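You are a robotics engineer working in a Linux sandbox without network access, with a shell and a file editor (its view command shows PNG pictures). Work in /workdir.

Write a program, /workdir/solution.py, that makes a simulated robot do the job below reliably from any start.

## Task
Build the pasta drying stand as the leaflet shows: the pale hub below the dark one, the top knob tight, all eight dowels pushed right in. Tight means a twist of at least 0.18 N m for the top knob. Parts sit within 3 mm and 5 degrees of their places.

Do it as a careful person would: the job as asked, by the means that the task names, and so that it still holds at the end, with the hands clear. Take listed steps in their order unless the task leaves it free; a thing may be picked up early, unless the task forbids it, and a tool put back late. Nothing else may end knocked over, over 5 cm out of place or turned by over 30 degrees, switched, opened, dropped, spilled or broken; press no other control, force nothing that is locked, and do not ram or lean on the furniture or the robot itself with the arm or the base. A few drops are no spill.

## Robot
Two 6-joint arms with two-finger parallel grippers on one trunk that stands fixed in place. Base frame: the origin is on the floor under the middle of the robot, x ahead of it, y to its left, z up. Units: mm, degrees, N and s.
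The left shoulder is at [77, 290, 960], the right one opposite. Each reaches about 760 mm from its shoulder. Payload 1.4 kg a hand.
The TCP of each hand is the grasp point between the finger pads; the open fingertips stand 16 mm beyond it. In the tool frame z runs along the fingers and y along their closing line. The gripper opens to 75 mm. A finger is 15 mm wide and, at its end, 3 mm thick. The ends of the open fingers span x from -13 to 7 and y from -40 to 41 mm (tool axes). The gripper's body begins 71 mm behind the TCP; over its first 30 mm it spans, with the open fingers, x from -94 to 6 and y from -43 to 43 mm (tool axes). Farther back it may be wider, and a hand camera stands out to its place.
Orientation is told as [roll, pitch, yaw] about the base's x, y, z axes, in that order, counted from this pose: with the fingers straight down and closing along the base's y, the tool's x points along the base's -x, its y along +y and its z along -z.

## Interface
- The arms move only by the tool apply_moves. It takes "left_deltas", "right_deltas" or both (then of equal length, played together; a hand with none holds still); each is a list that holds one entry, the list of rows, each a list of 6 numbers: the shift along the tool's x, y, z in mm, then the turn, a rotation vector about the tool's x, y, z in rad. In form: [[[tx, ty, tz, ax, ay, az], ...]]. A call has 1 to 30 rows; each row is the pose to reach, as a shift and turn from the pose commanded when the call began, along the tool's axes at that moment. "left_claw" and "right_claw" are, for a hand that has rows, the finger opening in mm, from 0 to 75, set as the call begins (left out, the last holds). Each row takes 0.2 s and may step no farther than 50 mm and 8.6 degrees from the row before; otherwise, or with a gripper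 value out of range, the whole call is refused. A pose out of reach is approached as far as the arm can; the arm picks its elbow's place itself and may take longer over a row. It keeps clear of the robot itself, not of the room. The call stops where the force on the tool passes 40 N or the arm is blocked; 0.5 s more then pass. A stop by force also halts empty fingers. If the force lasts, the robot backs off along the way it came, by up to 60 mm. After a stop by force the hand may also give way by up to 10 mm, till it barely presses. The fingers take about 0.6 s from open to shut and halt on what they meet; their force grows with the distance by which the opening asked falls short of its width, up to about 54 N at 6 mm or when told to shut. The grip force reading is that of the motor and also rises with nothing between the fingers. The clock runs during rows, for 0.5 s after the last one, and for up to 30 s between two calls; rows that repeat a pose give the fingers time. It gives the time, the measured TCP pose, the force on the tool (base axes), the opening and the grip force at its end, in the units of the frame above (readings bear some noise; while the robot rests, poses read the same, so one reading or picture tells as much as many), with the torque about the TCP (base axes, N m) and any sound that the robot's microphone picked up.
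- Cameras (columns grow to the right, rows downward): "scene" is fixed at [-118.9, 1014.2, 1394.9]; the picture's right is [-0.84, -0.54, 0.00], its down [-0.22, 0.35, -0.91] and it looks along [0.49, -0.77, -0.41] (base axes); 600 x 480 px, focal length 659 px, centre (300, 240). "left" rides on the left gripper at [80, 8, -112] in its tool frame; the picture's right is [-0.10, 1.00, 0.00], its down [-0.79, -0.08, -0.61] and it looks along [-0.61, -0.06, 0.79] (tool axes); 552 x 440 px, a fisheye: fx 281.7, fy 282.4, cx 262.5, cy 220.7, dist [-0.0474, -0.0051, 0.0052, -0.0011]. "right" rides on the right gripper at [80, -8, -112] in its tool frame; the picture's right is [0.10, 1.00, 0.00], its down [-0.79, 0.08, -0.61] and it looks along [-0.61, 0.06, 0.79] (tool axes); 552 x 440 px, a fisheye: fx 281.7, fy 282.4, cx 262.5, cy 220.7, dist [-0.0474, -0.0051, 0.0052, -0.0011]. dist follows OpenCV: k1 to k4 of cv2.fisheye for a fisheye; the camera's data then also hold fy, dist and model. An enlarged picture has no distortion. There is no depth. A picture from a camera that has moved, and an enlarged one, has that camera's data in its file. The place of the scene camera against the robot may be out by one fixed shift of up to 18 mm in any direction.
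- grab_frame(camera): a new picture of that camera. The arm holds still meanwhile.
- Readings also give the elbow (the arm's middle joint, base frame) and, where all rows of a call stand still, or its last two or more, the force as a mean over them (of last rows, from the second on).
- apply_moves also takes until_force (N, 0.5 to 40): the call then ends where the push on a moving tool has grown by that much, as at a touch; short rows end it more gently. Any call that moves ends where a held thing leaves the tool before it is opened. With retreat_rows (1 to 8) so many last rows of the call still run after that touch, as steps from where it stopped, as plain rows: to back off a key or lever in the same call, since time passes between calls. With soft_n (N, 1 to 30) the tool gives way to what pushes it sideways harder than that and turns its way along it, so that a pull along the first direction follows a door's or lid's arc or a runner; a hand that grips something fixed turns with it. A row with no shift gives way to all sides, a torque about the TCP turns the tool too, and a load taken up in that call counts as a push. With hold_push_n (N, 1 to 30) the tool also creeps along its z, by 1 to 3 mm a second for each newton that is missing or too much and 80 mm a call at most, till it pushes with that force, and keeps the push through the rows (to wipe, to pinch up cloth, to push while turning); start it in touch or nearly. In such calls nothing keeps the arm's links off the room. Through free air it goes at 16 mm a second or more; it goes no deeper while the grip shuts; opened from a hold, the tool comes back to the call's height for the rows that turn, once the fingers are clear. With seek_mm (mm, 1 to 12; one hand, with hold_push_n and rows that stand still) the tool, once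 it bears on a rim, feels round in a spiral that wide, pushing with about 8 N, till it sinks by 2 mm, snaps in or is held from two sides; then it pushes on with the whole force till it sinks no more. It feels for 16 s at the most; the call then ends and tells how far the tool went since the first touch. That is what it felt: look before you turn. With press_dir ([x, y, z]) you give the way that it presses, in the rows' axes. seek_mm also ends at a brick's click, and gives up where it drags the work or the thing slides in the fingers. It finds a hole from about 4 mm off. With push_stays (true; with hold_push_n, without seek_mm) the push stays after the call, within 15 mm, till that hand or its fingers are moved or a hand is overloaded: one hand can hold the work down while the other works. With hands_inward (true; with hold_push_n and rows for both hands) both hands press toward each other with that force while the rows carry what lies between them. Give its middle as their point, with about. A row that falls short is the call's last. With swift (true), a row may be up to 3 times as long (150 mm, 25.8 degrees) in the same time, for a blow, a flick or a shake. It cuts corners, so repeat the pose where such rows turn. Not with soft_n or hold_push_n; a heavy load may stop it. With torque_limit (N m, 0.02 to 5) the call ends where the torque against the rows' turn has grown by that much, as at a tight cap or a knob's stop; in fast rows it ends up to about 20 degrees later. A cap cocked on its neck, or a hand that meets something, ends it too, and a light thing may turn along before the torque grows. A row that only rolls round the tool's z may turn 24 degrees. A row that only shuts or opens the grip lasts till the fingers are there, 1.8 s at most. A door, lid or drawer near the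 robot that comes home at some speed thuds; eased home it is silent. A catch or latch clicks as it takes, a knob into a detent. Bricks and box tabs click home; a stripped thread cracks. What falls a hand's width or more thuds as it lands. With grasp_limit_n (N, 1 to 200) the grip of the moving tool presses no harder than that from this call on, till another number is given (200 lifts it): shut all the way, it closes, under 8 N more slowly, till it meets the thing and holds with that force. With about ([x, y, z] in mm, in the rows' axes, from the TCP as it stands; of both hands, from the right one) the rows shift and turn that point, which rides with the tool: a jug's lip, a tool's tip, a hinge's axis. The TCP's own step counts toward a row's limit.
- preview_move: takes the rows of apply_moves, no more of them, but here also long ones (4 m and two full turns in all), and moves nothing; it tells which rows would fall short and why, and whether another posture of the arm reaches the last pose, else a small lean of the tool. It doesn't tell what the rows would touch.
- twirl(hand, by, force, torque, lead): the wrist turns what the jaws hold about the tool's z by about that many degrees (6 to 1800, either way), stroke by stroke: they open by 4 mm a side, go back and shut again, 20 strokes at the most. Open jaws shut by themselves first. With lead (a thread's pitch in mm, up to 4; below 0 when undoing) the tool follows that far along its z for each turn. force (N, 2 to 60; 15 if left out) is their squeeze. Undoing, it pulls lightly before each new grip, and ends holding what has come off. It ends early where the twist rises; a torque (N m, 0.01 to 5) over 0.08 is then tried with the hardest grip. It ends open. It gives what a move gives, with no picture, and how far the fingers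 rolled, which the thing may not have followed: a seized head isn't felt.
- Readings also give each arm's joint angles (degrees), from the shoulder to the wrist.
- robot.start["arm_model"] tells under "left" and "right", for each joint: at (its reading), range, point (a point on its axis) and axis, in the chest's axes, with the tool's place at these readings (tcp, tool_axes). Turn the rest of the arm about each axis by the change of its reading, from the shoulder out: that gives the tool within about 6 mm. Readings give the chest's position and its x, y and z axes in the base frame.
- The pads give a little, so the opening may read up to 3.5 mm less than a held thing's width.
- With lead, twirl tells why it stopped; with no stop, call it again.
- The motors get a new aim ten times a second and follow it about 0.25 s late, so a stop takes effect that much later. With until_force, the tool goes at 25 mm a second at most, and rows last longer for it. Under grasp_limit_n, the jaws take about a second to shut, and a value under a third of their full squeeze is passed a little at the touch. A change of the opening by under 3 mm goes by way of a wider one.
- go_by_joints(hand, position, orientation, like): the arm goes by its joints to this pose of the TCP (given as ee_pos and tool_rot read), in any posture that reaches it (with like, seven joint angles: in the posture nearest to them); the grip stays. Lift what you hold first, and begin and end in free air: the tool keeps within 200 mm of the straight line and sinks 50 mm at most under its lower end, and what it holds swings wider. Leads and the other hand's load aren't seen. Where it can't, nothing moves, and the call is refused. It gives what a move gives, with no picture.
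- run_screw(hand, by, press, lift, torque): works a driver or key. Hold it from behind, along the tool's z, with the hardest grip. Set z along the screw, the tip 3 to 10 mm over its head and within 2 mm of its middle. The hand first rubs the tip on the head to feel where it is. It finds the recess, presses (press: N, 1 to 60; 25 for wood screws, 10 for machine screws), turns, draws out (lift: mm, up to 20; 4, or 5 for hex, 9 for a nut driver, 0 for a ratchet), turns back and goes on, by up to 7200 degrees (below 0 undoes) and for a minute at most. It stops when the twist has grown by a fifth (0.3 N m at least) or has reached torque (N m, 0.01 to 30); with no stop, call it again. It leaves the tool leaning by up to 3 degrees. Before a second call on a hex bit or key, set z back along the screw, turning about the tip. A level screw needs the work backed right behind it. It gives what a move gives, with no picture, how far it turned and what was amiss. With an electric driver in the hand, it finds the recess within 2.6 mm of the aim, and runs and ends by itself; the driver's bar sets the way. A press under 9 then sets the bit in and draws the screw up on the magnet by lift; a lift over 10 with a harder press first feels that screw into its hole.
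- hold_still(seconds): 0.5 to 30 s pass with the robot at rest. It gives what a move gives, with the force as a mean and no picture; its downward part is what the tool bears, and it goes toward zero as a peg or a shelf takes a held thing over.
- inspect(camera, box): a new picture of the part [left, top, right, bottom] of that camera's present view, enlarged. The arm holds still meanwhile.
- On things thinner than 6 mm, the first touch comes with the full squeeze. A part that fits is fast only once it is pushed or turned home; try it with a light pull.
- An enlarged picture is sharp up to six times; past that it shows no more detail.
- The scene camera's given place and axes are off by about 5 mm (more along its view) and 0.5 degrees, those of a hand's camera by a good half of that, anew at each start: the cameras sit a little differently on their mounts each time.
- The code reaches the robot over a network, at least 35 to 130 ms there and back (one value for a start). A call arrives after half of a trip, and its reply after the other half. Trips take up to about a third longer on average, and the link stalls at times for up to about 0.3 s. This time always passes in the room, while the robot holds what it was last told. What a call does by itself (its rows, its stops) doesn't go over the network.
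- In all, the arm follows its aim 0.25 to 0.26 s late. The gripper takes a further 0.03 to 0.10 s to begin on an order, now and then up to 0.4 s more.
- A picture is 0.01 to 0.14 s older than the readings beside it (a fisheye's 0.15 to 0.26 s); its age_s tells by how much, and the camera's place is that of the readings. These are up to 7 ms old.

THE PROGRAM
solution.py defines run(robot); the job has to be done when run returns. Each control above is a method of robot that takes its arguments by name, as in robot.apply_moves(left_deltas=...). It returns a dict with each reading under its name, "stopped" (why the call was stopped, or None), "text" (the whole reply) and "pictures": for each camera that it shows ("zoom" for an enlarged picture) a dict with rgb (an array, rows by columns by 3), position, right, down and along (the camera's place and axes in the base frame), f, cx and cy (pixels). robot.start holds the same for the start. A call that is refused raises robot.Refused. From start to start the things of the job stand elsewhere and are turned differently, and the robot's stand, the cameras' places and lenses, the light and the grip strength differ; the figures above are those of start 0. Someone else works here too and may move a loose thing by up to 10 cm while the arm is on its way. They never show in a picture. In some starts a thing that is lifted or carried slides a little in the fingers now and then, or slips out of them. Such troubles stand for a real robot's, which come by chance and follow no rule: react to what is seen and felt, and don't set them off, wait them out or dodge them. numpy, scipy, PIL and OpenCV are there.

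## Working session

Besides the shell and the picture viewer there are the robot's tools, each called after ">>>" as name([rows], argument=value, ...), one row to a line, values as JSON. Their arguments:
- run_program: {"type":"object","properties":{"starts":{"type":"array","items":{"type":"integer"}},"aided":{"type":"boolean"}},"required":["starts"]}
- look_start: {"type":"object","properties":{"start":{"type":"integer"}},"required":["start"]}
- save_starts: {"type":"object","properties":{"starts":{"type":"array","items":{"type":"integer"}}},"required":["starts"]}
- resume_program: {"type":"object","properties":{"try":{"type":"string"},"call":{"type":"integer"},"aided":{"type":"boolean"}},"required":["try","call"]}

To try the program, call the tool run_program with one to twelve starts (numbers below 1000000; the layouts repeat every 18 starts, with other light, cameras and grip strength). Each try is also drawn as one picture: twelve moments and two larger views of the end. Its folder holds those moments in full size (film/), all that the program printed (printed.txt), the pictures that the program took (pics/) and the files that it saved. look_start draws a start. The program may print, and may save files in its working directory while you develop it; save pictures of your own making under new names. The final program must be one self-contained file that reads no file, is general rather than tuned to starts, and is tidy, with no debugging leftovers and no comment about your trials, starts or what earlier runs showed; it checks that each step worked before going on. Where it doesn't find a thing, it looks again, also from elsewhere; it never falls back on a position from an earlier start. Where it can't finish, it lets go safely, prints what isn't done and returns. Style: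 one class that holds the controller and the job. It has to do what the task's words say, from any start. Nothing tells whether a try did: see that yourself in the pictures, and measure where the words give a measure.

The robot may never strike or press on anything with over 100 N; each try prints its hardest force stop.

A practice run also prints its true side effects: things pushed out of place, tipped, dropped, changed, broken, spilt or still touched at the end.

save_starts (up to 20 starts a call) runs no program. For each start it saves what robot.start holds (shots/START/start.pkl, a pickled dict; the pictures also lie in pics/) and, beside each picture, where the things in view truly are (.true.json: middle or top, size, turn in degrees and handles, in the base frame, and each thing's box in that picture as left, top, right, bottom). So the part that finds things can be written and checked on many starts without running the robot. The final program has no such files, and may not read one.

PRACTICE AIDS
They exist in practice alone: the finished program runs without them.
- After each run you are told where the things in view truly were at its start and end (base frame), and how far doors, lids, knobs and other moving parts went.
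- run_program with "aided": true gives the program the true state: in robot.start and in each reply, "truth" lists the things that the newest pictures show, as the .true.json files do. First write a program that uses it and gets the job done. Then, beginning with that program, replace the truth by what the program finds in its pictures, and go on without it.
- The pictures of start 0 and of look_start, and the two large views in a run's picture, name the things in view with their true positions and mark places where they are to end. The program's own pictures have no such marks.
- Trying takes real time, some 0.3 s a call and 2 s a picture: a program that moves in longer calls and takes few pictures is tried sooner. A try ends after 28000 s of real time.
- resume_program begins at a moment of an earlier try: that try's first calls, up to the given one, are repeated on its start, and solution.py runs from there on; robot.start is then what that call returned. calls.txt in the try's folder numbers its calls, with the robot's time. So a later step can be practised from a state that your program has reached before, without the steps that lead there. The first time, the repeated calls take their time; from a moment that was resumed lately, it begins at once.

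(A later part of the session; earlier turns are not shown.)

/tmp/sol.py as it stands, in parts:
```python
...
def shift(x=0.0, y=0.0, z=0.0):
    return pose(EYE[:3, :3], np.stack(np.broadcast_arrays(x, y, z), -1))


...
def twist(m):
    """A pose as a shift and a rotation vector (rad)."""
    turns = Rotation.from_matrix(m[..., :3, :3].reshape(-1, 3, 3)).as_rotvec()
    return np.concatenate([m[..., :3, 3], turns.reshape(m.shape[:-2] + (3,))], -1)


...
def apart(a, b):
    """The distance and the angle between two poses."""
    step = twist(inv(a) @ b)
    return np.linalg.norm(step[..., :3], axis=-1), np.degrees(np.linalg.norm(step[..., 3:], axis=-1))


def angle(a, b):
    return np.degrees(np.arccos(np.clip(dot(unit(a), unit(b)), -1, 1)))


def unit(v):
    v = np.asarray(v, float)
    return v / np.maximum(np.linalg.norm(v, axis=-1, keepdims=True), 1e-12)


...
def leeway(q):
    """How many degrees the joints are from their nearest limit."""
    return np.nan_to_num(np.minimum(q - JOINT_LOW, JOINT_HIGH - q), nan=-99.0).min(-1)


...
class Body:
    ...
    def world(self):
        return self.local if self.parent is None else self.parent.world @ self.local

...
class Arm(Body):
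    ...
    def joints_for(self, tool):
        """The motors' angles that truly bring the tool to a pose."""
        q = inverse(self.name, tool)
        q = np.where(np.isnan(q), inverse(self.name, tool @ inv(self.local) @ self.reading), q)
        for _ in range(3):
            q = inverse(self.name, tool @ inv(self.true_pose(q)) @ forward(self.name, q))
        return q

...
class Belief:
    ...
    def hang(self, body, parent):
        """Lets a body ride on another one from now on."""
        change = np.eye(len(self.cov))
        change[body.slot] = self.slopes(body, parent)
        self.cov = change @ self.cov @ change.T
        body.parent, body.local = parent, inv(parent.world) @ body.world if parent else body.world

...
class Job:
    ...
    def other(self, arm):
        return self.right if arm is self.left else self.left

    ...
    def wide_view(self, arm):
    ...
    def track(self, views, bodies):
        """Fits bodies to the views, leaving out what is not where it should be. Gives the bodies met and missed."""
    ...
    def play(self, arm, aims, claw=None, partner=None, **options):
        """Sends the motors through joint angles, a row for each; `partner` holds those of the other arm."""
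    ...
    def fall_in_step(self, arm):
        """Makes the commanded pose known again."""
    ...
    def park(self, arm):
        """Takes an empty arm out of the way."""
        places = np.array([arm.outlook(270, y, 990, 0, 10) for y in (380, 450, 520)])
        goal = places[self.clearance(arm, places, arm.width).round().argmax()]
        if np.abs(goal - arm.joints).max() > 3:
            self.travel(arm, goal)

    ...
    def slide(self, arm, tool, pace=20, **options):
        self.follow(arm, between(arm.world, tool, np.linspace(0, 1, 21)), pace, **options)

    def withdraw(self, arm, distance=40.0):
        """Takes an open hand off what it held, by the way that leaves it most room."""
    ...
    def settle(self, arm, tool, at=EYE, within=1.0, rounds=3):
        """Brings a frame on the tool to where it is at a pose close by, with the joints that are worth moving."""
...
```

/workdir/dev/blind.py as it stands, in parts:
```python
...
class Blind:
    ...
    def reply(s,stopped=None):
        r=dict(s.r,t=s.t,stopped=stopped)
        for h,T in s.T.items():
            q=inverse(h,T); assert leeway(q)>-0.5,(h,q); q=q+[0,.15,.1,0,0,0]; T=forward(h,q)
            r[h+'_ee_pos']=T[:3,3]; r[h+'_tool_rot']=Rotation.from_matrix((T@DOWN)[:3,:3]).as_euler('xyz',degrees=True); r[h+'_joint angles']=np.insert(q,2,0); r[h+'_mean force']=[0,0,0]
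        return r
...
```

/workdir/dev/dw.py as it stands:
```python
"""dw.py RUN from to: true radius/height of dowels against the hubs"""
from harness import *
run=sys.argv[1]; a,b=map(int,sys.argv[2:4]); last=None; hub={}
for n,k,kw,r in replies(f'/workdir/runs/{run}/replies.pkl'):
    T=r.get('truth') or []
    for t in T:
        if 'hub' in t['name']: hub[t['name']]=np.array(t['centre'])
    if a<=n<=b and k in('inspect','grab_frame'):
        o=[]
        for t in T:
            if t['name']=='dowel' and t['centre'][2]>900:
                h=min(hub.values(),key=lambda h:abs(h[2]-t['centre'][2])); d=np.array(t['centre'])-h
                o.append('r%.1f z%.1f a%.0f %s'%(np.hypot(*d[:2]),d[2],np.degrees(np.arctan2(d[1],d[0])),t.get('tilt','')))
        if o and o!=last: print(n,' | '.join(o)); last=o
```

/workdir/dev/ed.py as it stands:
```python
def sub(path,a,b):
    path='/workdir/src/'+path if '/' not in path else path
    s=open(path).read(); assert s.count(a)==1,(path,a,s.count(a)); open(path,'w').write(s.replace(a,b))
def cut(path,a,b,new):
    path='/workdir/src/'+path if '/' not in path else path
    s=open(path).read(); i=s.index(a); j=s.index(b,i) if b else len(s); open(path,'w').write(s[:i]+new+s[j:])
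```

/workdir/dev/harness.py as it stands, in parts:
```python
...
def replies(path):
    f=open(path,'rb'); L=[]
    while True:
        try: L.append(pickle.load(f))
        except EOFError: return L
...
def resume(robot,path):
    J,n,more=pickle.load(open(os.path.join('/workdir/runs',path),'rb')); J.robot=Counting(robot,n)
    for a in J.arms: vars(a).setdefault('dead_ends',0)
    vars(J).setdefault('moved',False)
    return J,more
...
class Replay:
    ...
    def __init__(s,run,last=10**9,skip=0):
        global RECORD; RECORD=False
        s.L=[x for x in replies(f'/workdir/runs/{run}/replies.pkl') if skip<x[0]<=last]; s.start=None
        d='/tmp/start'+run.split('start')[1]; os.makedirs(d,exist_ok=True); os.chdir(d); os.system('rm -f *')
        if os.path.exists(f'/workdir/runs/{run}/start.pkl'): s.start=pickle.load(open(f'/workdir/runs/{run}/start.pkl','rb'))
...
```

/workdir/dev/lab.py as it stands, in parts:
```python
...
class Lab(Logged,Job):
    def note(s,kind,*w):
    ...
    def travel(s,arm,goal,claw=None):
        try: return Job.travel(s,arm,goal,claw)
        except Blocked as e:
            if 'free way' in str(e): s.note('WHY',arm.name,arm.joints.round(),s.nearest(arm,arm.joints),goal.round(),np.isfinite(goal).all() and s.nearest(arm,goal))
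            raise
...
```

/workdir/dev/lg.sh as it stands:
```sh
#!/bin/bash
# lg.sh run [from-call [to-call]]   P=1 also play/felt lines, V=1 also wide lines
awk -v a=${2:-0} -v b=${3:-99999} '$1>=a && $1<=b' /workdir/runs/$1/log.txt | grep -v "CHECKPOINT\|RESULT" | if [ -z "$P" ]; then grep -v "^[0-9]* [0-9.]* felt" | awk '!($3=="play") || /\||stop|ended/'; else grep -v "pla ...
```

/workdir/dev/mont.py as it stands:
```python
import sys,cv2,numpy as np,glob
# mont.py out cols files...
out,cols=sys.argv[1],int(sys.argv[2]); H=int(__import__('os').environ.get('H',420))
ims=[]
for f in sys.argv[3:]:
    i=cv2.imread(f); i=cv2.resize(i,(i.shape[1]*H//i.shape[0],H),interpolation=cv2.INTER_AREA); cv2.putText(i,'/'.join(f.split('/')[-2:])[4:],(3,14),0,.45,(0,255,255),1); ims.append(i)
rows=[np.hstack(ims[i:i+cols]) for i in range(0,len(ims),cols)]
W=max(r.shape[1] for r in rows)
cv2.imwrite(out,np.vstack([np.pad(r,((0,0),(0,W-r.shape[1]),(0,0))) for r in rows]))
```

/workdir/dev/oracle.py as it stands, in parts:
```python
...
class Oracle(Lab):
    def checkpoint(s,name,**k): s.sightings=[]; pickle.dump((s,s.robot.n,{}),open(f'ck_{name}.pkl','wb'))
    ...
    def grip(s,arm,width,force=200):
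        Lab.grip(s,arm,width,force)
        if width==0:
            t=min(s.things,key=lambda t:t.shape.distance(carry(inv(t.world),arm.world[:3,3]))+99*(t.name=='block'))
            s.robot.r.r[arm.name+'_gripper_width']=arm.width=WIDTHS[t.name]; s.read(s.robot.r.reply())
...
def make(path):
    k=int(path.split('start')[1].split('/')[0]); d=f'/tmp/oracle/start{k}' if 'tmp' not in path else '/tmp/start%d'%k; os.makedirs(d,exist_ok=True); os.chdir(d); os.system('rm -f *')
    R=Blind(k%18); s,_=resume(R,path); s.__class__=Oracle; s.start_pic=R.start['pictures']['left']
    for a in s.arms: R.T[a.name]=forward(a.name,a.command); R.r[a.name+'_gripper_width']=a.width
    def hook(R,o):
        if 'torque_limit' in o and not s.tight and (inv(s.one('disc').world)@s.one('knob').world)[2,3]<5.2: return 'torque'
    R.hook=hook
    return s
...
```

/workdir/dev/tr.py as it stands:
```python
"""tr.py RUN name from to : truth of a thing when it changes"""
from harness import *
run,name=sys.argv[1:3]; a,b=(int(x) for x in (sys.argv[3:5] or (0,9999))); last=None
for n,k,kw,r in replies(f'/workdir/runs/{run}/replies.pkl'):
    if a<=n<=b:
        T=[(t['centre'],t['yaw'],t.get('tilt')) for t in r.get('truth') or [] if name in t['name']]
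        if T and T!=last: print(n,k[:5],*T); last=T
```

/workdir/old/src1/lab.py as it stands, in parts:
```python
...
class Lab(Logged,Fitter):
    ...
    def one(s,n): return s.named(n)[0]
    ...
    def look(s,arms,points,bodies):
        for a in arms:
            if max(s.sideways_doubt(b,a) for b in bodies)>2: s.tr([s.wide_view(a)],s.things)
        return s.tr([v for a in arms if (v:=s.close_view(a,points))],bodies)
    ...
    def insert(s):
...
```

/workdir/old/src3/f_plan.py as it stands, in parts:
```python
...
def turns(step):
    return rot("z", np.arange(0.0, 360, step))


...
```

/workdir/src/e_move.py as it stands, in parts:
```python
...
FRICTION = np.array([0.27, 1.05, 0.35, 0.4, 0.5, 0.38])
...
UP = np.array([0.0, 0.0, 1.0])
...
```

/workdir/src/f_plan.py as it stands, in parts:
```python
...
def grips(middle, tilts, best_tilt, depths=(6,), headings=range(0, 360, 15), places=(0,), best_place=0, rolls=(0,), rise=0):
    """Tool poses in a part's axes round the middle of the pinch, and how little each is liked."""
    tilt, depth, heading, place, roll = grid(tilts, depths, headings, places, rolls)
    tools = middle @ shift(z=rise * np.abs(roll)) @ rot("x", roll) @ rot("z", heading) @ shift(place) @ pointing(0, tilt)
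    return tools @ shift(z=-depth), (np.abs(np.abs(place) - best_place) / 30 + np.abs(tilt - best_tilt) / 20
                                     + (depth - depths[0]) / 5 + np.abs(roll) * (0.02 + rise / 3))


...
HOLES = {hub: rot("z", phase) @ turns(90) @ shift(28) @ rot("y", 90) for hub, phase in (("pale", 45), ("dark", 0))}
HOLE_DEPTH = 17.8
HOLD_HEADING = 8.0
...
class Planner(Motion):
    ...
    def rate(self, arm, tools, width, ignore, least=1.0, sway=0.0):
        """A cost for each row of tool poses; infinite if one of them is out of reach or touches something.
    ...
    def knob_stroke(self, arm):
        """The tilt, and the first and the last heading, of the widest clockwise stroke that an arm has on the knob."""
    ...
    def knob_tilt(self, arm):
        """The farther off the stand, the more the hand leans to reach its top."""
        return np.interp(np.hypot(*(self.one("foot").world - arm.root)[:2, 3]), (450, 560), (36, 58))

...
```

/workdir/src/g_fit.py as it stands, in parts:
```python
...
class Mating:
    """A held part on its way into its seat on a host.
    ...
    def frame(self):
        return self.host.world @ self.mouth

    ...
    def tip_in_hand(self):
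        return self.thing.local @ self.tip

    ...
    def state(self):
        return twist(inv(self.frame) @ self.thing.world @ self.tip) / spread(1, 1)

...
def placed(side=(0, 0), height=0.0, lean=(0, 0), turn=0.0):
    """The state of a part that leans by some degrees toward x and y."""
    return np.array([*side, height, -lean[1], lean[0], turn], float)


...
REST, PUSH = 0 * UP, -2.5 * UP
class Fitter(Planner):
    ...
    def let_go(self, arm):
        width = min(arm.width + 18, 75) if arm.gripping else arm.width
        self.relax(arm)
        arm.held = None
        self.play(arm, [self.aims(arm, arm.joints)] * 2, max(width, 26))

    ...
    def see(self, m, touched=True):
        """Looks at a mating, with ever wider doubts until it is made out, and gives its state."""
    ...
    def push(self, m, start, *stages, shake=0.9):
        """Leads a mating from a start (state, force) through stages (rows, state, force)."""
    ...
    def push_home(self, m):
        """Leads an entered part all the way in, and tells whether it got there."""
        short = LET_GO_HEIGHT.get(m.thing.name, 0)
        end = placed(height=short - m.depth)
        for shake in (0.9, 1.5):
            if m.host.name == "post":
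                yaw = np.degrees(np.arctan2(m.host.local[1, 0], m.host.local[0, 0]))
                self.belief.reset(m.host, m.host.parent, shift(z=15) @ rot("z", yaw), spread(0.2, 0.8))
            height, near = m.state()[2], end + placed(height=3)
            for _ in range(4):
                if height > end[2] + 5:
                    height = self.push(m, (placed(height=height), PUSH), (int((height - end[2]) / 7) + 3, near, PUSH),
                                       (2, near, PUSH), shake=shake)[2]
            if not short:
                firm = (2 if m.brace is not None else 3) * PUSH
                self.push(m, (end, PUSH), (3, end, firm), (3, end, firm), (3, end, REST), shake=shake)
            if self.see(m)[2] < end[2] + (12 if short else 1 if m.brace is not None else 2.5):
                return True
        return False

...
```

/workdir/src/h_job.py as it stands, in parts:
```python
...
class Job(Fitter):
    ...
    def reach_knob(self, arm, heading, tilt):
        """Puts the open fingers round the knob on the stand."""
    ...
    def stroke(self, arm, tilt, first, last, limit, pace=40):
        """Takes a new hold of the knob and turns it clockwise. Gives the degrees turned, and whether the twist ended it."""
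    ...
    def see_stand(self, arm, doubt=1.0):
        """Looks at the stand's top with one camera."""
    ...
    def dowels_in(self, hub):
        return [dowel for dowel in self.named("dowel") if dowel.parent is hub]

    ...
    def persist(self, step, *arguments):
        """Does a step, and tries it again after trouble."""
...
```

```bash
cd /workdir && P=1 dev/lg.sh 035_start15 1040 1110 | grep -v " look \| play " | cut -c1-100;  python3 dev/dw.py 035_start15 1040 1110 | awk -F'|' '{print substr($1,1,5),$NF}' | tr '\n' ';'; echo; P=1 dev/lg.sh 035_start11 680 767 | grep -v " look \| play " | cut -c1-100; python3 dev/dw.py 035_start11 680 767 | tr '\n' ';'
```

```text
1043 held error [1.4 0.0 0.1 -0.7 -0.6 -0.2]
1048 SEEN [-9.0 -1.4 33.6 0.3 0.8 0.1] foot [384.8 -117.8]
1052 SEEN [3.2 1.4 10.9 0.3 -0.3 -0.0] foot [384.8 -117.7]
1058 SEEN [1. 0.9 3.5 0.3 0.6 0.8] foot [384.8 -117.6]
1062 SEEN [0.9 0.1 2.8 0.0 0.7 0.6] foot [384.7 -117.6]
1063 felt [-0.5 -2.4 -4.4 -0.7 0.5 -0.1]
1064 felt [-0.4 -2.5 -11.4 -1.0 0.7 -0.2]
1065 felt [-0.4 -2.4 -16.6 -1.1 0.6 -0.1]
1066 felt [-0.3 -0.4 -15.8 -0.2 0.2 0.]
1070 SEEN [-1.2 1.1 -15.6 0.1 0.5 0.0] foot [384.6 -117.2]
1071 felt [-1.2 1.3 -16.2 0.3 0.4 0.1]
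1075 SEEN [-1.1 0.5 -16.0 0.0 0.4 0.1] foot [384.8 -117.4]
1076 felt [-6.4 1.7 9.2 0.3 0.7 0.2]
1080 SEEN [-5.4 -0.0 8.3 0.0 0.2 0.2] foot [384.8 -117.6]
1084 SEEN [-2.1 -0.3 7.8 -0.1 0.3 0.0] foot [384.8 -117.5]
1090 SEEN [1.5 0.5 4.4 -0.1 0.3 0.1] foot [384.7 -117.5]
1096 SEEN [0.2 1.1 4.0 -0.1 0.3 0.4] foot [384.7 -117.5]
1102 SEEN [0.6 0.3 3.7 -0.2 0.4 0.2] foot [384.7 -117.4]
1103 felt [-0.3 -3.0 -5.6 -0.9 0.7 -0.3]
1104 felt [-0.3 -3.0 -13.3 -1.2 0.7 -0.2]
1105 felt [-0.1 -1.3 -16.9 -0.5 0.1 -0.0]
1109 SEEN [-0.9 0.5 -15.8 -0.2 0.3 -0.1] foot [385. -117.7]
1110 felt [-0.5 0.3 -16.0 0.2 0.0 0.0]
1042   r92.5 z-5.0 a-22 86;1046   r141.5 z8.0 a157 89;1047   r141.5 z8.0 a157 89;1051   r118.5 z-3.0 a158 91;1057   r111.2 z-2.0 a158 89;1061   r110.3 z-2.0 a158 89;1068   r91.9 z0.0 a158 90;1073   r91.0 z0.0 a157 90;1078   r116.1 z5.0 a157 90;1079   r116.1 z5.0 a157 90;1083   r114.8 z2.0 a157 90;1089   r111.2 z-2.0 a158 90;1095   r111.2 z-1.0 a158 90;1107   r91.9 z0.0 a158 90;
682 SEEN [5.8 -2.6 36.5 -1.6 -0.5 -0.3] foot [385.3 13.1]
686 SEEN [1.8 1.4 9.1 0. -0.1 0.3] foot [385.3 13.1]
691 SEEN [0.3 0.0 4.1 -0.1 0.2 -0.3] foot [385.3 13.]
692 felt [-0.2 0.7 -5.8 0.3 0.7 -0.2]
693 felt [-0.7 0.2 -15.2 0.6 1.0 -0.5]
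694 felt [0.0 0.3 -16.8 0.1 0.1 -0.0]
699 SEEN [-0.4 0.6 -16.4 -0.0 0.1 -0.0] foot [385.9 12.3]
700 felt [-0.4 0.1 -16.4 -0.1 0.0 -0.0]
705 SEEN [-0.6 0.4 -16.1 -0.1 0.1 -0.0] foot [386.1 12.]
706 felt [-3.0 1.3 8.0 0.1 0.1 -0.2]
710 SEEN [-2.9 1.6 8.5 0.4 -0.1 -0.2] foot [386. 12.1]
714 SEEN [-2.8 -0.5 7. 0.1 0.1 -0.4] foot [386. 12.1]
719 SEEN [0.4 -0.5 4.8 -0.1 0.0 0.0] foot [386. 12.1]
720 felt [-0.9 0.4 -7.7 0.5 0.9 -0.2]
721 felt [-0.9 1.4 -16.8 0.7 0.9 -0.2]
722 felt [-0.1 0.9 -16.8 0.0 0.1 0.1]
727 SEEN [-0.5 0.5 -16.3 -0.1 0.1 0.0] foot [386.1 11.9]
728 felt [-0.3 0.1 -16.5 -0.0 -0.0 0.1]
733 SEEN [-0.4 0.5 -16.7 -0.0 -0.0 0.1] foot [386.3 11.5]
734 felt [-2.3 -1.4 8.2 -0.0 0.0 -0.3]
739 SEEN [-1.5 -0.1 7.1 0.2 -0.1 -0.2] foot [386. 11.8]
743 SEEN [-0.9 -0.5 7.1 -0.0 -0.0 -0.1] foot [386. 11.8]
747 SEEN [-0.6 -0.8 4.4 -0.5 -0.3 -0.4] foot [385.9 11.8]
748 felt [-0.9 -0.6 -7.2 0.4 0.8 -0.4]
749 felt [-0.8 -0.2 -15.7 0.4 0.8 -0.4]
750 felt [-0.2 0.3 -16.7 0. 0.2 -0.0]
755 SEEN [-0.5 0.4 -16.5 -0.1 0.1 -0.0] foot [386.3 11.4]
756 felt [-0.1 0.3 -16.6 -0.1 -0.0 -0.0]
761 SEEN [-0.4 0.3 -16.3 -0.0 0.0 -0.0] foot [386.3 11.4]
762 felt [-2.7 -0.6 7.9 0.0 0.2 -0.4]
767 SEEN [-2.3 0.5 6.9 0.3 0.0 -0.3] foot [386.5 11.5]
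767 TROUBLE the dowel does not go in < add_dowel
680 r143.8 z-3.0 a105 89;685 r117.4 z0.0 a106 89;690 r111.8 z1.0 a105 90;696 r91.5 z1.0 a106 89;702 r92.4 z1.0 a106 89;708 r116.5 z4.0 a106 89;713 r114.7 z4.0 a105 90;718 r112.8 z1.0 a105 89;724 r91.5 z1.0 a106 89;730 r91.2 z2.0 a105 89;736 r115.0 z3.0 a105 89;746 r113.1 z2.0 a105 89;752 r91.5 z1.0 a106 90;754 r91.5 z1.0 a106 89;764 r115.2 z4.0 a106 90;
```

```bash
cd /workdir
PYTHONPATH=dev python3 - <<'E'
from ed import *
sub('f_plan.py','HOLE_DEPTH = 17.8','HOLE_DEPTH = 17.0')
sub('g_fit.py',"(12 if short else 1 if m.brace is not None else 2.5)","(12 if short else 2.5)")
E
cat > dev/exp5.py <<'E'
from lab import *
import f_plan
END_GRIPS=grips(inv(ON_SIDE),range(40,91,10),90,(8,),(0,180),(-62,62),62,range(-180,180,15))[0]
def end_grip(s,arm,dowel,force=20):
    out=unit((dowel.world-dowel.parent.world)[:3,3])
    tools=dowel.world@END_GRIPS
    keep=(tools[:,:3,2]@out<0)&((tools[:,:3,3]-dowel.world[:3,3])@out>0)
    tools=tools[keep]; back=shift(*(35*out))
    cost=s.rate(arm,np.stack([tools,back@tools],1),30,[dowel,s.other(arm)],5)
    q=arm.joints_for(tools); aims=s.aims(arm,q,-force*out)
    cost=cost+np.where(leeway(aims)>2,np.nan_to_num(np.abs(aims-q).max(1))/5,np.inf)
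    return cost.min(),END_GRIPS[keep][cost.argmin()]
def pair_plan(s,pair):
    foot=s.one('foot'); keep=foot.local; res=[]
    for turn in range(0,180,10):
        foot.local=keep@rot('z',-turn)
        ds=sorted(pair,key=lambda d:-d.world[1,3])
        res.append(sum(end_grip(s,a,d)[0] for a,d in zip(s.arms,ds)))
    foot.local=keep; s.note('pair',np.array(res)); return 10*int(np.argmin(np.array(res)+np.arange(18)*.02))
def pull(s,m,f=2.5):
    end=placed(height=m.state()[2]); out=end+placed(height=4)
    s.push(m,(end,REST),(4,out,f*UP),(3,out,f*UP)); z=s.see(m)[2]; s.note('PULLED',z,s.reply[m.arm.name+'_wrist_force']); return z
def first(s,m):
    for f in (7,9.5):
        end=placed(height=-m.depth)
        try: s.push(m,(end,PUSH),(4,end,-f*UP),(4,end,-f*UP))
        except Blocked as e: s.note('BLOCKED',e); [s.fall_in_step(a) for a in s.arms]
        s.note('FORCE',f,s.reply[m.arm.name+'_wrist_force'],s.see(m)[2]); s.push(m,(end,-f*UP),(4,end,REST),(1,end,REST))
        z=pull(s,m); s.push_home(m)
def squeeze(s,ms,f0,f1,dz=-1.0,n=6,hold=4):
    ramp=np.r_[np.linspace(f0,f1,n+1)[1:],[f1]*hold]; beat=np.r_[(-1.0)**np.arange(len(ramp)-1),0][:,None]*.9*FRICTION*[1,1,-1,-1,1,1]
    aims=[s.aims(m.arm,np.tile(m.arm.joints_for(m.tools(placed(height=dz-m.depth))),(len(ramp),1)),-ramp[:,None]*m.frame[:3,2],m.tip_in_hand[:3,3])+beat for m in ms]
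    s.play(ms[0].arm,aims[0],partner=aims[1])
def experiment(s):
    hub=s.one('dark'); s.pulls=(1,); s.homes=0; Lab.pull_test=first
    s.persist(s.add_dowel,hub); s.pulls=()
    d=s.dowels_in(hub)[0]
    HOLES['dark']=np.array([h for h in HOLES['dark'] if not 45<angle(h[:3,3],d.local[:3,3])<135])
    s.persist(s.add_dowel,hub); pair=s.dowels_in(hub); holder=s.turner
    for _ in range(3):
        turn=pair_plan(s,pair)
        if not turn: break
        s.park(s.feeder); tilt,a,b=s.knob_stroke(holder); b=max(b,-turn)
        turned,_=s.stroke(holder,tilt,min(a,b+turn),b,.45,25); s.one('foot').local=s.one('foot').local@rot('z',-turned)
        s.reach_knob(holder,8,s.knob_tilt(holder)); s.see_stand(holder,3)
    s.let_go(holder); s.withdraw(holder); s.park(holder); ms=[]; s.checkpoint('pair')
    for arm,d in zip(s.arms,sorted(pair,key=lambda d:-d.world[1,3])):
        c,g=end_grip(s,arm,d); out=unit((d.world-hub.world)[:3,3]); s.note('END',c,twist(g))
        s.travel(arm,arm.joints_for(shift(*(35*out))@d.world@g),32)
        mouth=min(HOLES['dark'],key=lambda h:angle(h[:3,3],d.local[:3,3]))
        roll=min(turns(5),key=lambda r:apart(mouth@shift(z=63)@r@rot('x',180*(d.world[:3,2]@out<0)),d.local)[1])
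        ms.append((Mating(arm,d,hub,mouth@shift(z=80-HOLE_DEPTH)@roll@rot('x',180*(d.world[:3,2]@out<0)),mouth,HOLE_DEPTH),g))
    for m,g in ms:
        s.see(m); s.slide(m.arm,m.thing.world@g); s.settle(m.arm,m.thing.world@g,within=1.5); s.see(m,False); s.settle(m.arm,m.thing.world@g,within=1.5)
    for m,g in ms:
        s.grip(m.arm,0); s.belief.hang(m.thing,m.arm); m.arm.held=m.thing
    ms=[m for m,g in ms]; look=lambda tag:s.note(tag,[round(s.see(m)[2],1) for m in ms],*[s.reply[a.name+'_wrist_force'] for a in s.arms])
    squeeze(s,ms,0,3); look('START'); s.checkpoint('ends')
    for f in (12,17,23,30,37):
        try: squeeze(s,ms,3,f,n=8)
        except Blocked as e: s.note('BLOCKED',e); [s.fall_in_step(a) for a in s.arms]; break
        look('FORCE %g'%f); squeeze(s,ms,f,0,0,hold=1); squeeze(s,ms,0,-2.5,2,3,3); look('PULLED')
        if max(m.state()[2] for m in ms)<-16: s.note('FAST'); break
        squeeze(s,ms,-2.5,3)
    squeeze(s,ms,0,0,0,1,1)
    for m in ms: s.let_go(m.arm); s.belief.hang(m.thing,hub)
    look('FREE')
    for m in ms: s.withdraw(m.arm)
    look('FREE')
E
cat > /tmp/t.py <<'E'
import sys; sys.path.insert(0,'/workdir/dev')
from oracle import *
import exp5
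s=make('035_start15/ck_11.pkl')
try: exp5.experiment(s)
finally: os.system("grep -v ' play \\| felt \\| SEEN \\| stand ' log.txt | sed 's/  */ /g' | cut -c1-200 | tail -32")
E
python3 /tmp/t.py 2>&1 | tail -45
```

```text
676 13.1 held error [-0.09 0.23 -0.08 0.17 0.08 -0.11]
703 32.8 FORCE 7 [0.4, 0.0, 0.8] -17.00063839799791
709 36.9 PULLED -13.001283986393432 [0.4, 0.0, 0.8]
719 42.5 FORCE 9.5 [0.4, 0.0, 0.8] -17.000638439491986
725 46.6 PULLED -13.001284008234364 [0.4, 0.0, 0.8]
730 49.5 HOME
738 54.4 DONE add_dowel dark cpu 3 00:14
738 54.4 face [ inf inf inf 2.39 2.19 2.01 2.03 2.04 2.09 2.2 2.4 2.24 2.22 2.29 2.61 3.17 inf inf inf inf inf inf inf inf]
742 67.6 stroke 75 False [0.0, 0.0, 0.02]
746 71.5 face [1.49 1.95 1.91 1.98 2.17 2.32 2.32 2.17 2.22 2.44 2.96 inf inf inf inf inf inf inf inf inf inf inf 3.17 2.89]
756 80.5 pick error dowel [-0.06 0.2 -0.07 0.15 0.07 -0.1 ]
760 83.4 held error [-0.06 0.2 -0.07 0.15 0.07 -0.1 ]
786 104.0 HOME
794 108.9 DONE add_dowel dark cpu 5 00:14
794 108.9 pair [ inf inf inf inf inf inf inf 2.78 1.98 0.99 0.65 0.69 0.79 1.07 2.56 inf inf inf]
798 122.1 stroke 100 False [0.0, 0.0, 0.02]
802 126.0 pair [0.65 0.69 0.79 1.08 2.56 inf inf inf inf inf inf inf inf inf inf 2.23 2.7 0.95]
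807 133.8 END 0.2708480481249296 [ -0. -6.13 -67.14 -0.68 0.68 1.46]
808 138.0 END 0.3835726389319156 [ -0. 6.13 -67.14 0.68 0.68 -1.46]
834 151.0 START [np.float64(-18.0), np.float64(-18.0)] [0.4, 0.0, 0.8] [0.4, -0.9, 0.6]
842 154.5 FORCE 12 [np.float64(-18.0), np.float64(-18.0)] [0.4, 0.0, 0.8] [0.4, -0.9, 0.6]
851 158.8 PULLED [np.float64(-15.0), np.float64(-15.0)] [0.4, 0.0, 0.8] [0.4, -0.9, 0.6]
860 164.9 FORCE 17 [np.float64(-18.0), np.float64(-18.0)] [0.4, 0.0, 0.8] [0.4, -0.9, 0.6]
869 169.2 PULLED [np.float64(-15.0), np.float64(-15.0)] [0.4, 0.0, 0.8] [0.4, -0.9, 0.6]
878 175.3 FORCE 23 [np.float64(-18.0), np.float64(-18.0)] [0.4, 0.0, 0.8] [0.4, -0.9, 0.6]
887 179.6 PULLED [np.float64(-15.0), np.float64(-15.0)] [0.4, 0.0, 0.8] [0.4, -0.9, 0.6]
896 185.7 FORCE 30 [np.float64(-18.0), np.float64(-18.0)] [0.4, 0.0, 0.8] [0.4, -0.9, 0.6]
905 190.0 PULLED [np.float64(-15.0), np.float64(-15.0)] [0.4, 0.0, 0.8] [0.4, -0.9, 0.6]
914 196.1 FORCE 37 [np.float64(-18.0), np.float64(-18.0)] [0.4, 0.0, 0.8] [0.4, -0.9, 0.6]
923 200.4 PULLED [np.float64(-15.0), np.float64(-15.0)] [0.4, 0.0, 0.8] [0.4, -0.9, 0.6]
936 208.5 FREE [np.float64(-17.0), np.float64(-17.0)] [0.4, 0.0, 0.8] [0.4, -0.9, 0.6]
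945 212.0 FREE [np.float64(-17.0), np.float64(-17.0)] [0.4, 0.0, 0.8] [0.4, -0.9, 0.6]
```

```bash
cd /workdir && cat > solution.py <<'E'
import sys; sys.path.insert(0,'/workdir/dev')
from lab import *
import exp5
def see(s,m,touched=True):
    try: return Job.see(s,m,touched)
    except Blocked as e: s.note('UNSEEN',e); return m.state()
def run(robot):
    s,_=resume(robot,'035_start15/ck_11.pkl'); Lab.see=see; Lab.look_around=lambda s,arm,names=(): s.track([s.wide_view(arm)],s.things)
    try: exp5.experiment(s)
    except Exception: s.checkpoint('crash'); print(traceback.format_exc()[-600:])
E
```

```text
(no output)
```

>>> resume_program(try="035_start15", call=661, aided=true)

```text
start 15: the program ran to its end; ended at 1444 s after 488 calls; force stops 0; side effects: none; picture: runs/036_start15/film.png
truly, at the start (base frame, mm): drilled foot bar middle [364.0, -76.0, 755.0], turned -86.0 degrees; cross bar middle [518.0, -54.0, 755.0], turned -96.0 degrees; post middle [413.0, -257.0, 753.0], turned -95.0 degrees; lifting rod middle [573.0, -334.0, 818.0], turned 142.0 degrees; pale hub middle [293.0, -365.0, 754.0], turned -10.0 degrees; dowel middle [421.0, 171.0, 757.0], turned -167.0 degrees; dowel middle [462.0, 180.0, 757.0], turned -167.0 degrees; dowel middle [503.0, 189.0, 757.0], turned -167.0 degrees; dowel middle [544.0, 198.0, 757.0], turned -167.0 degrees; dark hub middle [401.0, -361.0, 754.0], turned -43.0 degrees; dowel middle [585.0, 208.0, 757.0], turned -167.0 degrees; dowel middle [626.0, 217.0, 757.0], turned -167.0 degrees; dowel middle [667.0, 226.0, 757.0], turned -167.0 degrees; dowel middle [708.0, 235.0, 757.0], turned -167.0 degrees; spacer middle [655.0, -258.0, 760.0], turned 47.0 degrees; cover disc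 middle [522.0, -492.0, 745.0], turned 34.0 degrees
truly, at the end (base frame, mm): drilled foot bar middle [448.0, -131.0, 755.0], turned 81.0 degrees; cross bar middle [448.0, -131.0, 755.0], turned -9.0 degrees; post middle [448.0, -131.0, 894.0], turned 171.0 degrees; lifting rod middle [466.0, -28.0, 815.0], turned -20.0 degrees; pale hub middle [448.0, -131.0, 944.0], turned -9.0 degrees; dowel middle [432.0, -226.0, 1005.0], turned 162.0 degrees; dowel middle [279.0, 50.0, 745.0], turned 149.0 degrees; dowel middle [503.0, 189.0, 757.0], turned -167.0 degrees; dowel middle [544.0, 199.0, 757.0], turned -167.0 degrees; dark hub middle [448.0, -131.0, 1012.0], turned -100.0 degrees; dowel middle [585.0, 208.0, 757.0], turned -167.0 degrees; dowel middle [626.0, 217.0, 757.0], turned -167.0 degrees; dowel middle [667.0, 226.0, 757.0], turned -167.0 degrees; dowel middle [708.0, 235.0, 757.0], turned -167.0 degrees; spacer middle [448.0, -131.0, 978.0], turned -99.0 degrees; cover disc middle [448.0, -131.0, 1031.0], turned 170.0 degrees
```

```bash
cd /workdir; grep -v ' play \| felt \| SEEN \| stand \| look \| wide \|face' runs/036_start15/log.txt | sed 's/  */ /g; s/np.float64//g' | cut -c1-160; python3 dev/dw.py 036_start15 700 1200 | tr '\n' ';' | sed 's/ a-*[0-9]*//g' | cut -c1-2500; grep -a -i "click\|thud\|sound" runs/036_start15/log.txt | cut -c1-200
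```

```text
673 1005.0 pick error dowel [ 0.14 -0.07 0.28 0.15 0.12 -0.06]
677 1008.7 held error [ 0.58 -0.39 1.11 0.24 0.05 -0.11]
734 1065.3 FORCE 7 [3.3, 5.2, -2.3] -18.34349769075395
740 1071.3 PULLED -8.722253401048846 [-0.6, -1.7, 0.9]
751 1082.6 FORCE 9.5 [3.0, 6.7, 0.3] -19.101070041742204
757 1088.8 PULLED -6.957869198564595 [0.8, -1.2, 1.0]
763 1095.8 HOME
771 1103.9 CHECKPOINT 12
771 1103.9 DONE add_dowel dark cpu 20 00:42
775 1119.1 stroke 75 False [0.01, -0.04, 0.1]
792 1142.8 pick error dowel [ 0.1 0.24 0.1 0.29 -0.02 -0.04]
796 1146.4 held error [ 0.2 -0.32 0.5 0.42 -0.15 -0.08]
831 1186.0 HOME
839 1195.5 CHECKPOINT 13
839 1195.5 DONE add_dowel dark cpu 34 00:46
839 1195.5 pair [ inf inf inf inf inf inf inf inf 6.17 6.48 6.83 6.71 6.46 7.09 inf inf inf inf]
843 1208.8 stroke 80 False [0.02, -0.04, 0.12]
847 1213.8 pair [5.99 6.46 6.86 6.63 6.5 7.26 inf inf inf inf inf inf inf inf inf inf inf inf]
852 1223.5 CHECKPOINT pair
852 1223.5 END 1.374143734622646 [ -0.36 -1.34 -69.88 -0.11 0.15 1.31]
853 1227.7 END 4.618155977324412 [ 4.33 4.33 -67.14 1.01 0.42 -2.17]
892 1252.6 UNSEEN the dowel cannot be made out
892 1252.6 START [(-18.2), (-18.8)] [-1.2, 1.9, -0.5] [0.4, -1.0, -1.5]
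892 1252.6 CHECKPOINT ends
909 1263.7 UNSEEN the dowel cannot be made out
909 1263.7 FORCE 12 [(-18.5), (-21.0)] [-0.4, 9.5, 0.1] [3.6, -9.1, -2.3]
927 1277.8 UNSEEN the dowel cannot be made out
927 1277.8 PULLED [(-8.4), (-15.6)] [-0.7, 0.5, -0.6] [-0.5, 1.9, -2.3]
945 1291.8 UNSEEN the dowel cannot be made out
945 1291.8 FORCE 17 [(-19.3), (-21.2)] [-1.3, 11.5, -0.7] [2.6, -10.9, 1.9]
963 1304.7 UNSEEN the dowel cannot be made out
963 1304.7 PULLED [(-11.3), (-15.9)] [0.9, -0.9, 0.0] [0.0, 0.7, -1.0]
981 1320.0 UNSEEN the dowel cannot be made out
981 1320.0 FORCE 23 [(-19.3), (-18.5)] [-1.0, 13.1, -0.5] [2.0, -12.1, 1.1]
999 1332.1 UNSEEN the dowel cannot be made out
999 1332.1 PULLED [(-3.7), (-20.6)] [-1.2, -1.0, -2.7] [1.4, 0.8, -2.7]
1017 1346.4 UNSEEN the dowel cannot be made out
1017 1346.4 FORCE 30 [(-19.7), (-21.1)] [-1.7, 17.8, -1.3] [2.3, -15.3, 4.3]
1035 1358.2 UNSEEN the dowel cannot be made out
1035 1358.2 PULLED [(1.1), (-22.5)] [-1.2, -1.0, -1.3] [1.1, 0.3, -0.8]
1049 1372.4 UNSEEN the dowel cannot be made out
1061 1372.4 UNSEEN the dowel cannot be made out
1061 1372.4 FORCE 37 [(-107.4), (-24.5)] [-0.7, 0.3, 0.3] [3.1, -3.1, 4.3]
1077 1389.4 UNSEEN the dowel cannot be made out
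1089 1389.4 UNSEEN the dowel cannot be made out
1089 1389.4 PULLED [(-10.6), (-25.1)] [0.8, 0.0, 0.6] [-0.7, 2.3, 1.1]
1109 1413.2 UNSEEN the dowel cannot be made out
1122 1413.2 UNSEEN the dowel cannot be made out
1122 1413.2 FREE [(-20.3), (-26.3)] [1.3, 0.1, -0.2] [-0.6, 0.4, -0.8]
1136 1432.9 UNSEEN the dowel cannot be made out
1149 1432.9 UNSEEN the dowel cannot be made out
1149 1432.9 FREE [(-19.7), (-26.3)] [-1.1, -0.1, -0.7] [0.2, -0.2, 0.6]
703 r113.8 z1.0 90;709 r118.0 z0.0 90;714 r117.7 z-1.0 90;720 r115.4 z1.0 90;727 r92.4 z0.0 90;732 r91.4 z0.0 90;738 r98.7 z0.0 90;739 r99.6 z0.0 90;744 r91.4 z0.0 90;749 r91.1 z0.0 90;755 r100.9 z0.0 90;761 r92.7 z1.0 90;768 r92.7 z-3.0 87;778 r92.3 z-5.0 86;786 r92.4 z-5.0 86;799 r92.4 z-5.0 86 | r147.5 z-1.0 90;804 r92.4 z-5.0 86 | r117.3 z-4.0 91;810 r92.4 z-5.0 86 | r112.4 z1.0 90;816 r92.4 z-5.0 86 | r113.4 z1.0 90;829 r92.4 z-5.0 86 | r91.2 z0.0 90;836 r92.4 z-5.0 86 | r93.3 z-4.0 87;846 r92.4 z-5.0 86 | r92.4 z-5.0 86;878 r91.5 z-1.0 89 | r91.4 z0.0 90;895 r91.6 z-4.0 87 | r91.4 z0.0 90;913 r95.2 z-3.0 88 | r102.0 z2.0 90;920 r95.4 z-3.0 88 | r102.0 z2.0 90;931 r91.4 z-7.0 85 | r90.7 z3.0 92;949 r97.0 z-5.0 86 | r98.6 z4.0 92;957 r97.0 z-5.0 86 | r99.6 z4.0 92;960 r97.0 z-5.0 86 | r99.6 z3.0 92;967 r95.6 z-10.0 83 | r91.5 z3.0 92;968 r94.6 z-10.0 83 | r91.5 z3.0 92;970 r94.6 z-9.0 83 | r91.5 z3.0 92;973 r94.6 z-9.0 83 | r90.6 z3.0 92;974 r93.6 z-9.0 83 | r91.5 z3.0 92;975 r93.8 z-9.0 83 | r91.4 z3.0 92;981 r93.8 z-9.0 83 | r91.5 z3.0 92;985 r92.4 z-11.0 83 | r107.6 z2.0 92;986 r92.4 z-11.0 83 | r107.5 z3.0 92;988 r93.4 z-11.0 83 | r106.5 z3.0 92;1003 r93.4 z-11.0 82 | r90.4 z5.0 93;1007 r92.4 z-11.0 82 | r91.4 z5.0 93;1009 r91.4 z-11.0 82 | r91.4 z5.0 93;1016 r91.4 z-11.0 82 | r91.5 z5.0 93;1021 r91.0 z-17.0 78 | r113.6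 z0.0 93;1022 r91.0 z-17.0 78 | r113.8 z0.0 93;1027 r91.0 z-17.0 78 | r114.0 z0.0 93;1030 r91.0 z-17.0 78 | r115.0 z0.0 93;1031 r91.0 z-17.0 78 | r115.2 z0.0 93;1035 r91.0 z-17.0 78 | r115.4 z0.0 93;1039 r91.9 z-11.0 82 | r40.2 z27.0 93;1041 r90.9 z-11.0 82 | r40.2 z27.0 93;1044 r90.8 z-11.0 82 | r41.2 z27.0 93;1049 r90.9 z-10.0 82 | r40.2 z27.0 93;1059 r90.9 z-10.0 82 | r40.3 z27.0 93;1065 r92.0 z-9.0 83 | r127.1 z8.0 93;1070 r91.1 z-9.0 83 | r127.9 z8.0 93;1075 r92.0 z-9.0 83 | r127.9 z8.0 93;1078 r92.0 z-10.0 83 | r127.9 z8.0 93;1083 r92.0 z-10.0 83 | r127.9 z7.0 93;1087 r92.7 z-10.0 83 | r127.3 z7.0 93;1097 r94.7 z-5.0 86;1122 r94.9 z-5.0 86;1126 r96.3 z-7.0 84;
1093 1410.1 play l 2 {'left_claw': 26.7} F [ 1. -0.  1.] w 26.7 at [ 420.5   25.4 1023. ]  | heard: thud
```

```bash
cd /workdir
cat > dev/dw2.py <<'E'
"""per-hole time series of seated dowels"""
from harness import *
for run in sys.argv[1:]:
    print(run); S={}
    for n,k,kw,r in replies(f'/workdir/runs/{run}/replies.pkl'):
        T=r.get('truth') or []
        if k not in('inspect','grab_frame'): continue
        H={t['name'][:4]:t for t in T if 'hub' in t['name']}
        for t in T:
            if t['name']=='dowel' and t['centre'][2]>900 and len(H)==2:
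                nm,h=min(H.items(),key=lambda h:abs(h[1]['centre'][2]-t['centre'][2])); d=np.array(t['centre'])-h['centre']
                a=(np.degrees(np.arctan2(d[1],d[0]))-h['yaw']+20)%360//90
                if np.hypot(*d[:2])<104 and t['tilt']<88: S.setdefault((nm,a),[]).append((n,np.hypot(*d[:2]),d[2],t['tilt']))
    for key,v in S.items():
        v=np.array(v); print(' ',key[0],' '.join('%d:%.1f/%.1f/%.1f'%(c[0,0],c[:,1].mean(),c[:,2].mean(),90-c[:,3].mean()) for c in np.array_split(v,min(7,len(v)))))
E
python3 dev/dw2.py 035_start10 035_start12 035_start15
```

```text
035_start10
  pale 867:92.2/-4.0/3.4 1003:92.5/-4.2/3.7 1159:93.0/-4.7/3.9 1313:93.5/-5.0/4.0 1457:93.7/-5.4/4.0 1610:94.1/-5.9/4.2 1753:94.8/-6.0/5.0
  pale 1207:91.6/-4.1/3.7 1309:91.9/-4.0/3.9 1409:92.4/-4.8/4.0 1510:92.4/-4.7/4.0 1605:93.0/-4.9/4.0 1703:92.9/-5.0/4.0 1803:93.3/-5.0/4.0
  pale 1273:91.8/-4.0/3.7 1364:92.2/-4.2/4.0 1451:92.3/-4.0/4.0 1544:92.5/-5.0/4.0 1635:92.9/-5.0/4.0 1723:93.3/-5.0/4.0 1809:93.2/-5.0/4.0
  pale 1332:91.9/-4.0/3.0 1412:92.4/-4.0/3.7 1496:92.5/-4.1/4.0 1578:92.9/-4.2/4.0 1660:93.1/-5.0/4.0 1742:93.0/-4.8/4.0 1822:93.7/-5.0/4.0
  dark 1430:92.0/-4.0/3.0 1502:92.4/-4.1/3.4 1569:92.4/-4.1/4.0 1635:92.5/-5.0/4.0 1699:92.6/-5.0/4.0 1768:92.9/-5.0/4.0 1834:93.6/-5.0/4.0
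035_start12
035_start15
  pale 721:93.5/-4.9/3.9 857:93.7/-5.7/4.0 976:94.5/-6.0/4.1 1095:94.9/-6.0/5.0 1198:95.0/-6.0/5.0 1305:95.4/-6.0/5.0 1419:96.0/-6.6/5.2
  pale 790:91.9/-4.5/3.5 907:91.9/-4.9/4.0 1016:92.9/-5.0/4.0 1122:92.9/-5.0/4.0 1224:93.2/-5.0/4.0 1323:93.5/-5.0/4.0 1427:93.6/-5.4/4.0
  pale 839:91.8/-4.0/3.0 953:92.2/-4.3/3.4 1057:92.7/-4.5/4.0 1145:93.0/-5.0/4.0 1240:92.9/-5.0/4.0 1330:93.1/-5.0/4.0 1429:93.6/-5.0/4.0
  pale 906:92.5/-4.2/3.8 998:91.9/-4.2/4.0 1095:92.1/-4.7/3.9 1180:92.8/-4.0/3.7 1265:92.8/-4.6/4.0 1353:92.9/-5.0/4.0 1443:93.5/-5.0/4.0
  dark 970:91.9/-4.9/3.9 1058:92.3/-4.9/4.0 1132:92.5/-4.7/4.0 1213:92.7/-4.8/4.0 1291:93.1/-5.0/4.0 1365:93.2/-5.0/4.0 1448:93.4/-5.0/4.0
  dark 1015:92.6/-5.0/4.0 1095:93.0/-5.0/4.0 1168:93.1/-5.0/4.0 1235:93.3/-5.0/4.0 1306:93.4/-5.0/4.0 1381:93.5/-5.2/4.0 1457:93.7/-5.3/4.0
```

```bash
cd /workdir; V=1 dev/lg.sh 035_start10 424 446 | cut -c1-150; python3 dev/tr.py 035_start10 dark 420 445 | tr '\n' ';'; echo; V=1 dev/lg.sh 035_start12 296 318 | cut -c1-150;  python3 dev/tr.py 035_start12 pale 296 318 | tr '\n' ';'; H=420 python3 dev/mont.py v/a.jpg 1 runs/035_start10/z436.jpg runs/035_start10/z432.jpg $(ls runs/035_start12/z31[0-5].jpg | tail -1) 2>&1 | tail -1; ls runs/035_start10/z4[34]*
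```

```text
428 wide l:kno94 l:spa94 l:dis75 l:dar97 l:blo95 l:rod97 l:pal98
430 look l:dar94 l:spa90 r:dar99 r:spa94 r:pal94
430 SEEN [-0.3 1.2 -14.6 1.5 2.0 0.4] foot [341.1 -41.5]
434 wide l:kno93 l:spa97 l:dis75 l:dar98 l:blo96 l:rod100 l:pal98
436 look l:dar92 r:dar98 MISSED post
436 SEEN [0.6 1.6 -36.0 -1.1 0.4 0.2] foot [340.4 -40.6]
437 wide l:kno93 l:spa99 l:dis76 l:dar98 l:blo93 l:rod100 l:pal98
439 look l:dar94 r:dar97 MISSED post
439 SEEN [0.9 1.7 -35.9 -1.2 0.6 0.3] foot [340.3 -39.9]
440 wide l:kno96 l:spa97 l:dis75 l:dar98 l:blo95 l:rod100 l:pal98
442 look l:dar94 r:dar97 MISSED post
442 SEEN [1.0 1.8 -35.8 -1.2 0.7 0.2] foot [340.5 -39.6]
443 wide l:kno96 l:spa97 l:dis75 l:dar98 l:blo95 l:rod97 l:pal98
443 TROUBLE the dark cannot be made out < fit push_home see
444 plan dark right 0.6
420 apply ([347.0, -37.0, 1049.0], 7.0, 7);421 apply ([344.0, -40.0, 1049.0], 7.0, 7);422 apply ([341.0, -42.0, 1049.0], 7.0, 7);423 apply ([340.0, -44.0, 1049.0], 7.0, 7);424 apply ([336.0, -48.0, 1046.0], 7.0, 7);425 apply ([336.0, -49.0, 1044.0], 7.0, 7);426 apply ([341.0, -43.0, 1034.0], 7.0, 2);431 apply ([342.0, -41.0, 1012.0], 6.0, 1);432 apply ([343.0, -41.0, 1012.0], 6.0, 0);444 apply ([345.0, -40.0, 1067.0], 6.0, 1);
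307 wide l:kno96 l:dar99 l:pos79 l:pal94 MISSED block
309 look l:pal98 r:pal99 MISSED post
309 SEEN [-0.2 0.1 -16.1 1.1 2.5 -0.2] foot [393.9 -25.]
310 wide l:kno96 l:dar100 l:pos79 l:pal96 MISSED block
312 look l:pal98 r:pal99 MISSED post
312 SEEN [-0.1 0.4 -16.1 1.2 2.5 -0.4] foot [394.2 -25.3]
313 wide l:kno95 l:dar100 l:pos78 l:blo68 l:pal96
315 look l:pal98 r:pal99 MISSED post
315 SEEN [-0.0 0.5 -16.0 1.3 2.5 -0.3] foot [394.5 -25.5]
316 wide l:kno94 l:dar100 l:pos79 l:blo73 l:pal94
316 TROUBLE the pale cannot be made out < fit enter see
317 plan pale right 0.7
296 apply ([401.0, -23.0, 1051.0], -128.0, 8);297 apply ([401.0, -22.0, 1051.0], -128.0, 8);298 apply ([401.0, -22.0, 1048.0], -128.0, 8);299 apply ([399.0, -24.0, 1049.0], -128.0, 8);300 apply ([399.0, -24.0, 1049.0], -128.0, 7);301 apply ([395.0, -25.0, 1049.0], -128.0, 7);302 apply ([390.0, -25.0, 1049.0], -128.0, 7);303 apply ([387.0, -25.0, 1049.0], -128.0, 7);304 apply ([382.0, -26.0, 1044.0], -128.0, 7);305 apply ([392.0, -26.0, 1033.0], -128.0, 2);308 inspe ([392.0, -27.0, 1033.0], -128.0, 2);317 apply ([392.0, -26.0, 1067.0], -128.0, 1);AttributeError: 'NoneType' object has no attribute 'shape'
runs/035_start10/z430.jpg
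runs/035_start10/z434.jpg
runs/035_start10/z436.jpg
runs/035_start10/z437.jpg
runs/035_start10/z439.jpg
runs/035_start10/z440.jpg
runs/035_start10/z442.jpg
runs/035_start10/z443.jpg
runs/035_start10/z449.jpg
```

```bash
cd /workdir && H=420 python3 dev/mont.py v/a.jpg 1 runs/035_start10/z436.jpg runs/035_start12/z309.jpg
```

```text
(no output)
```

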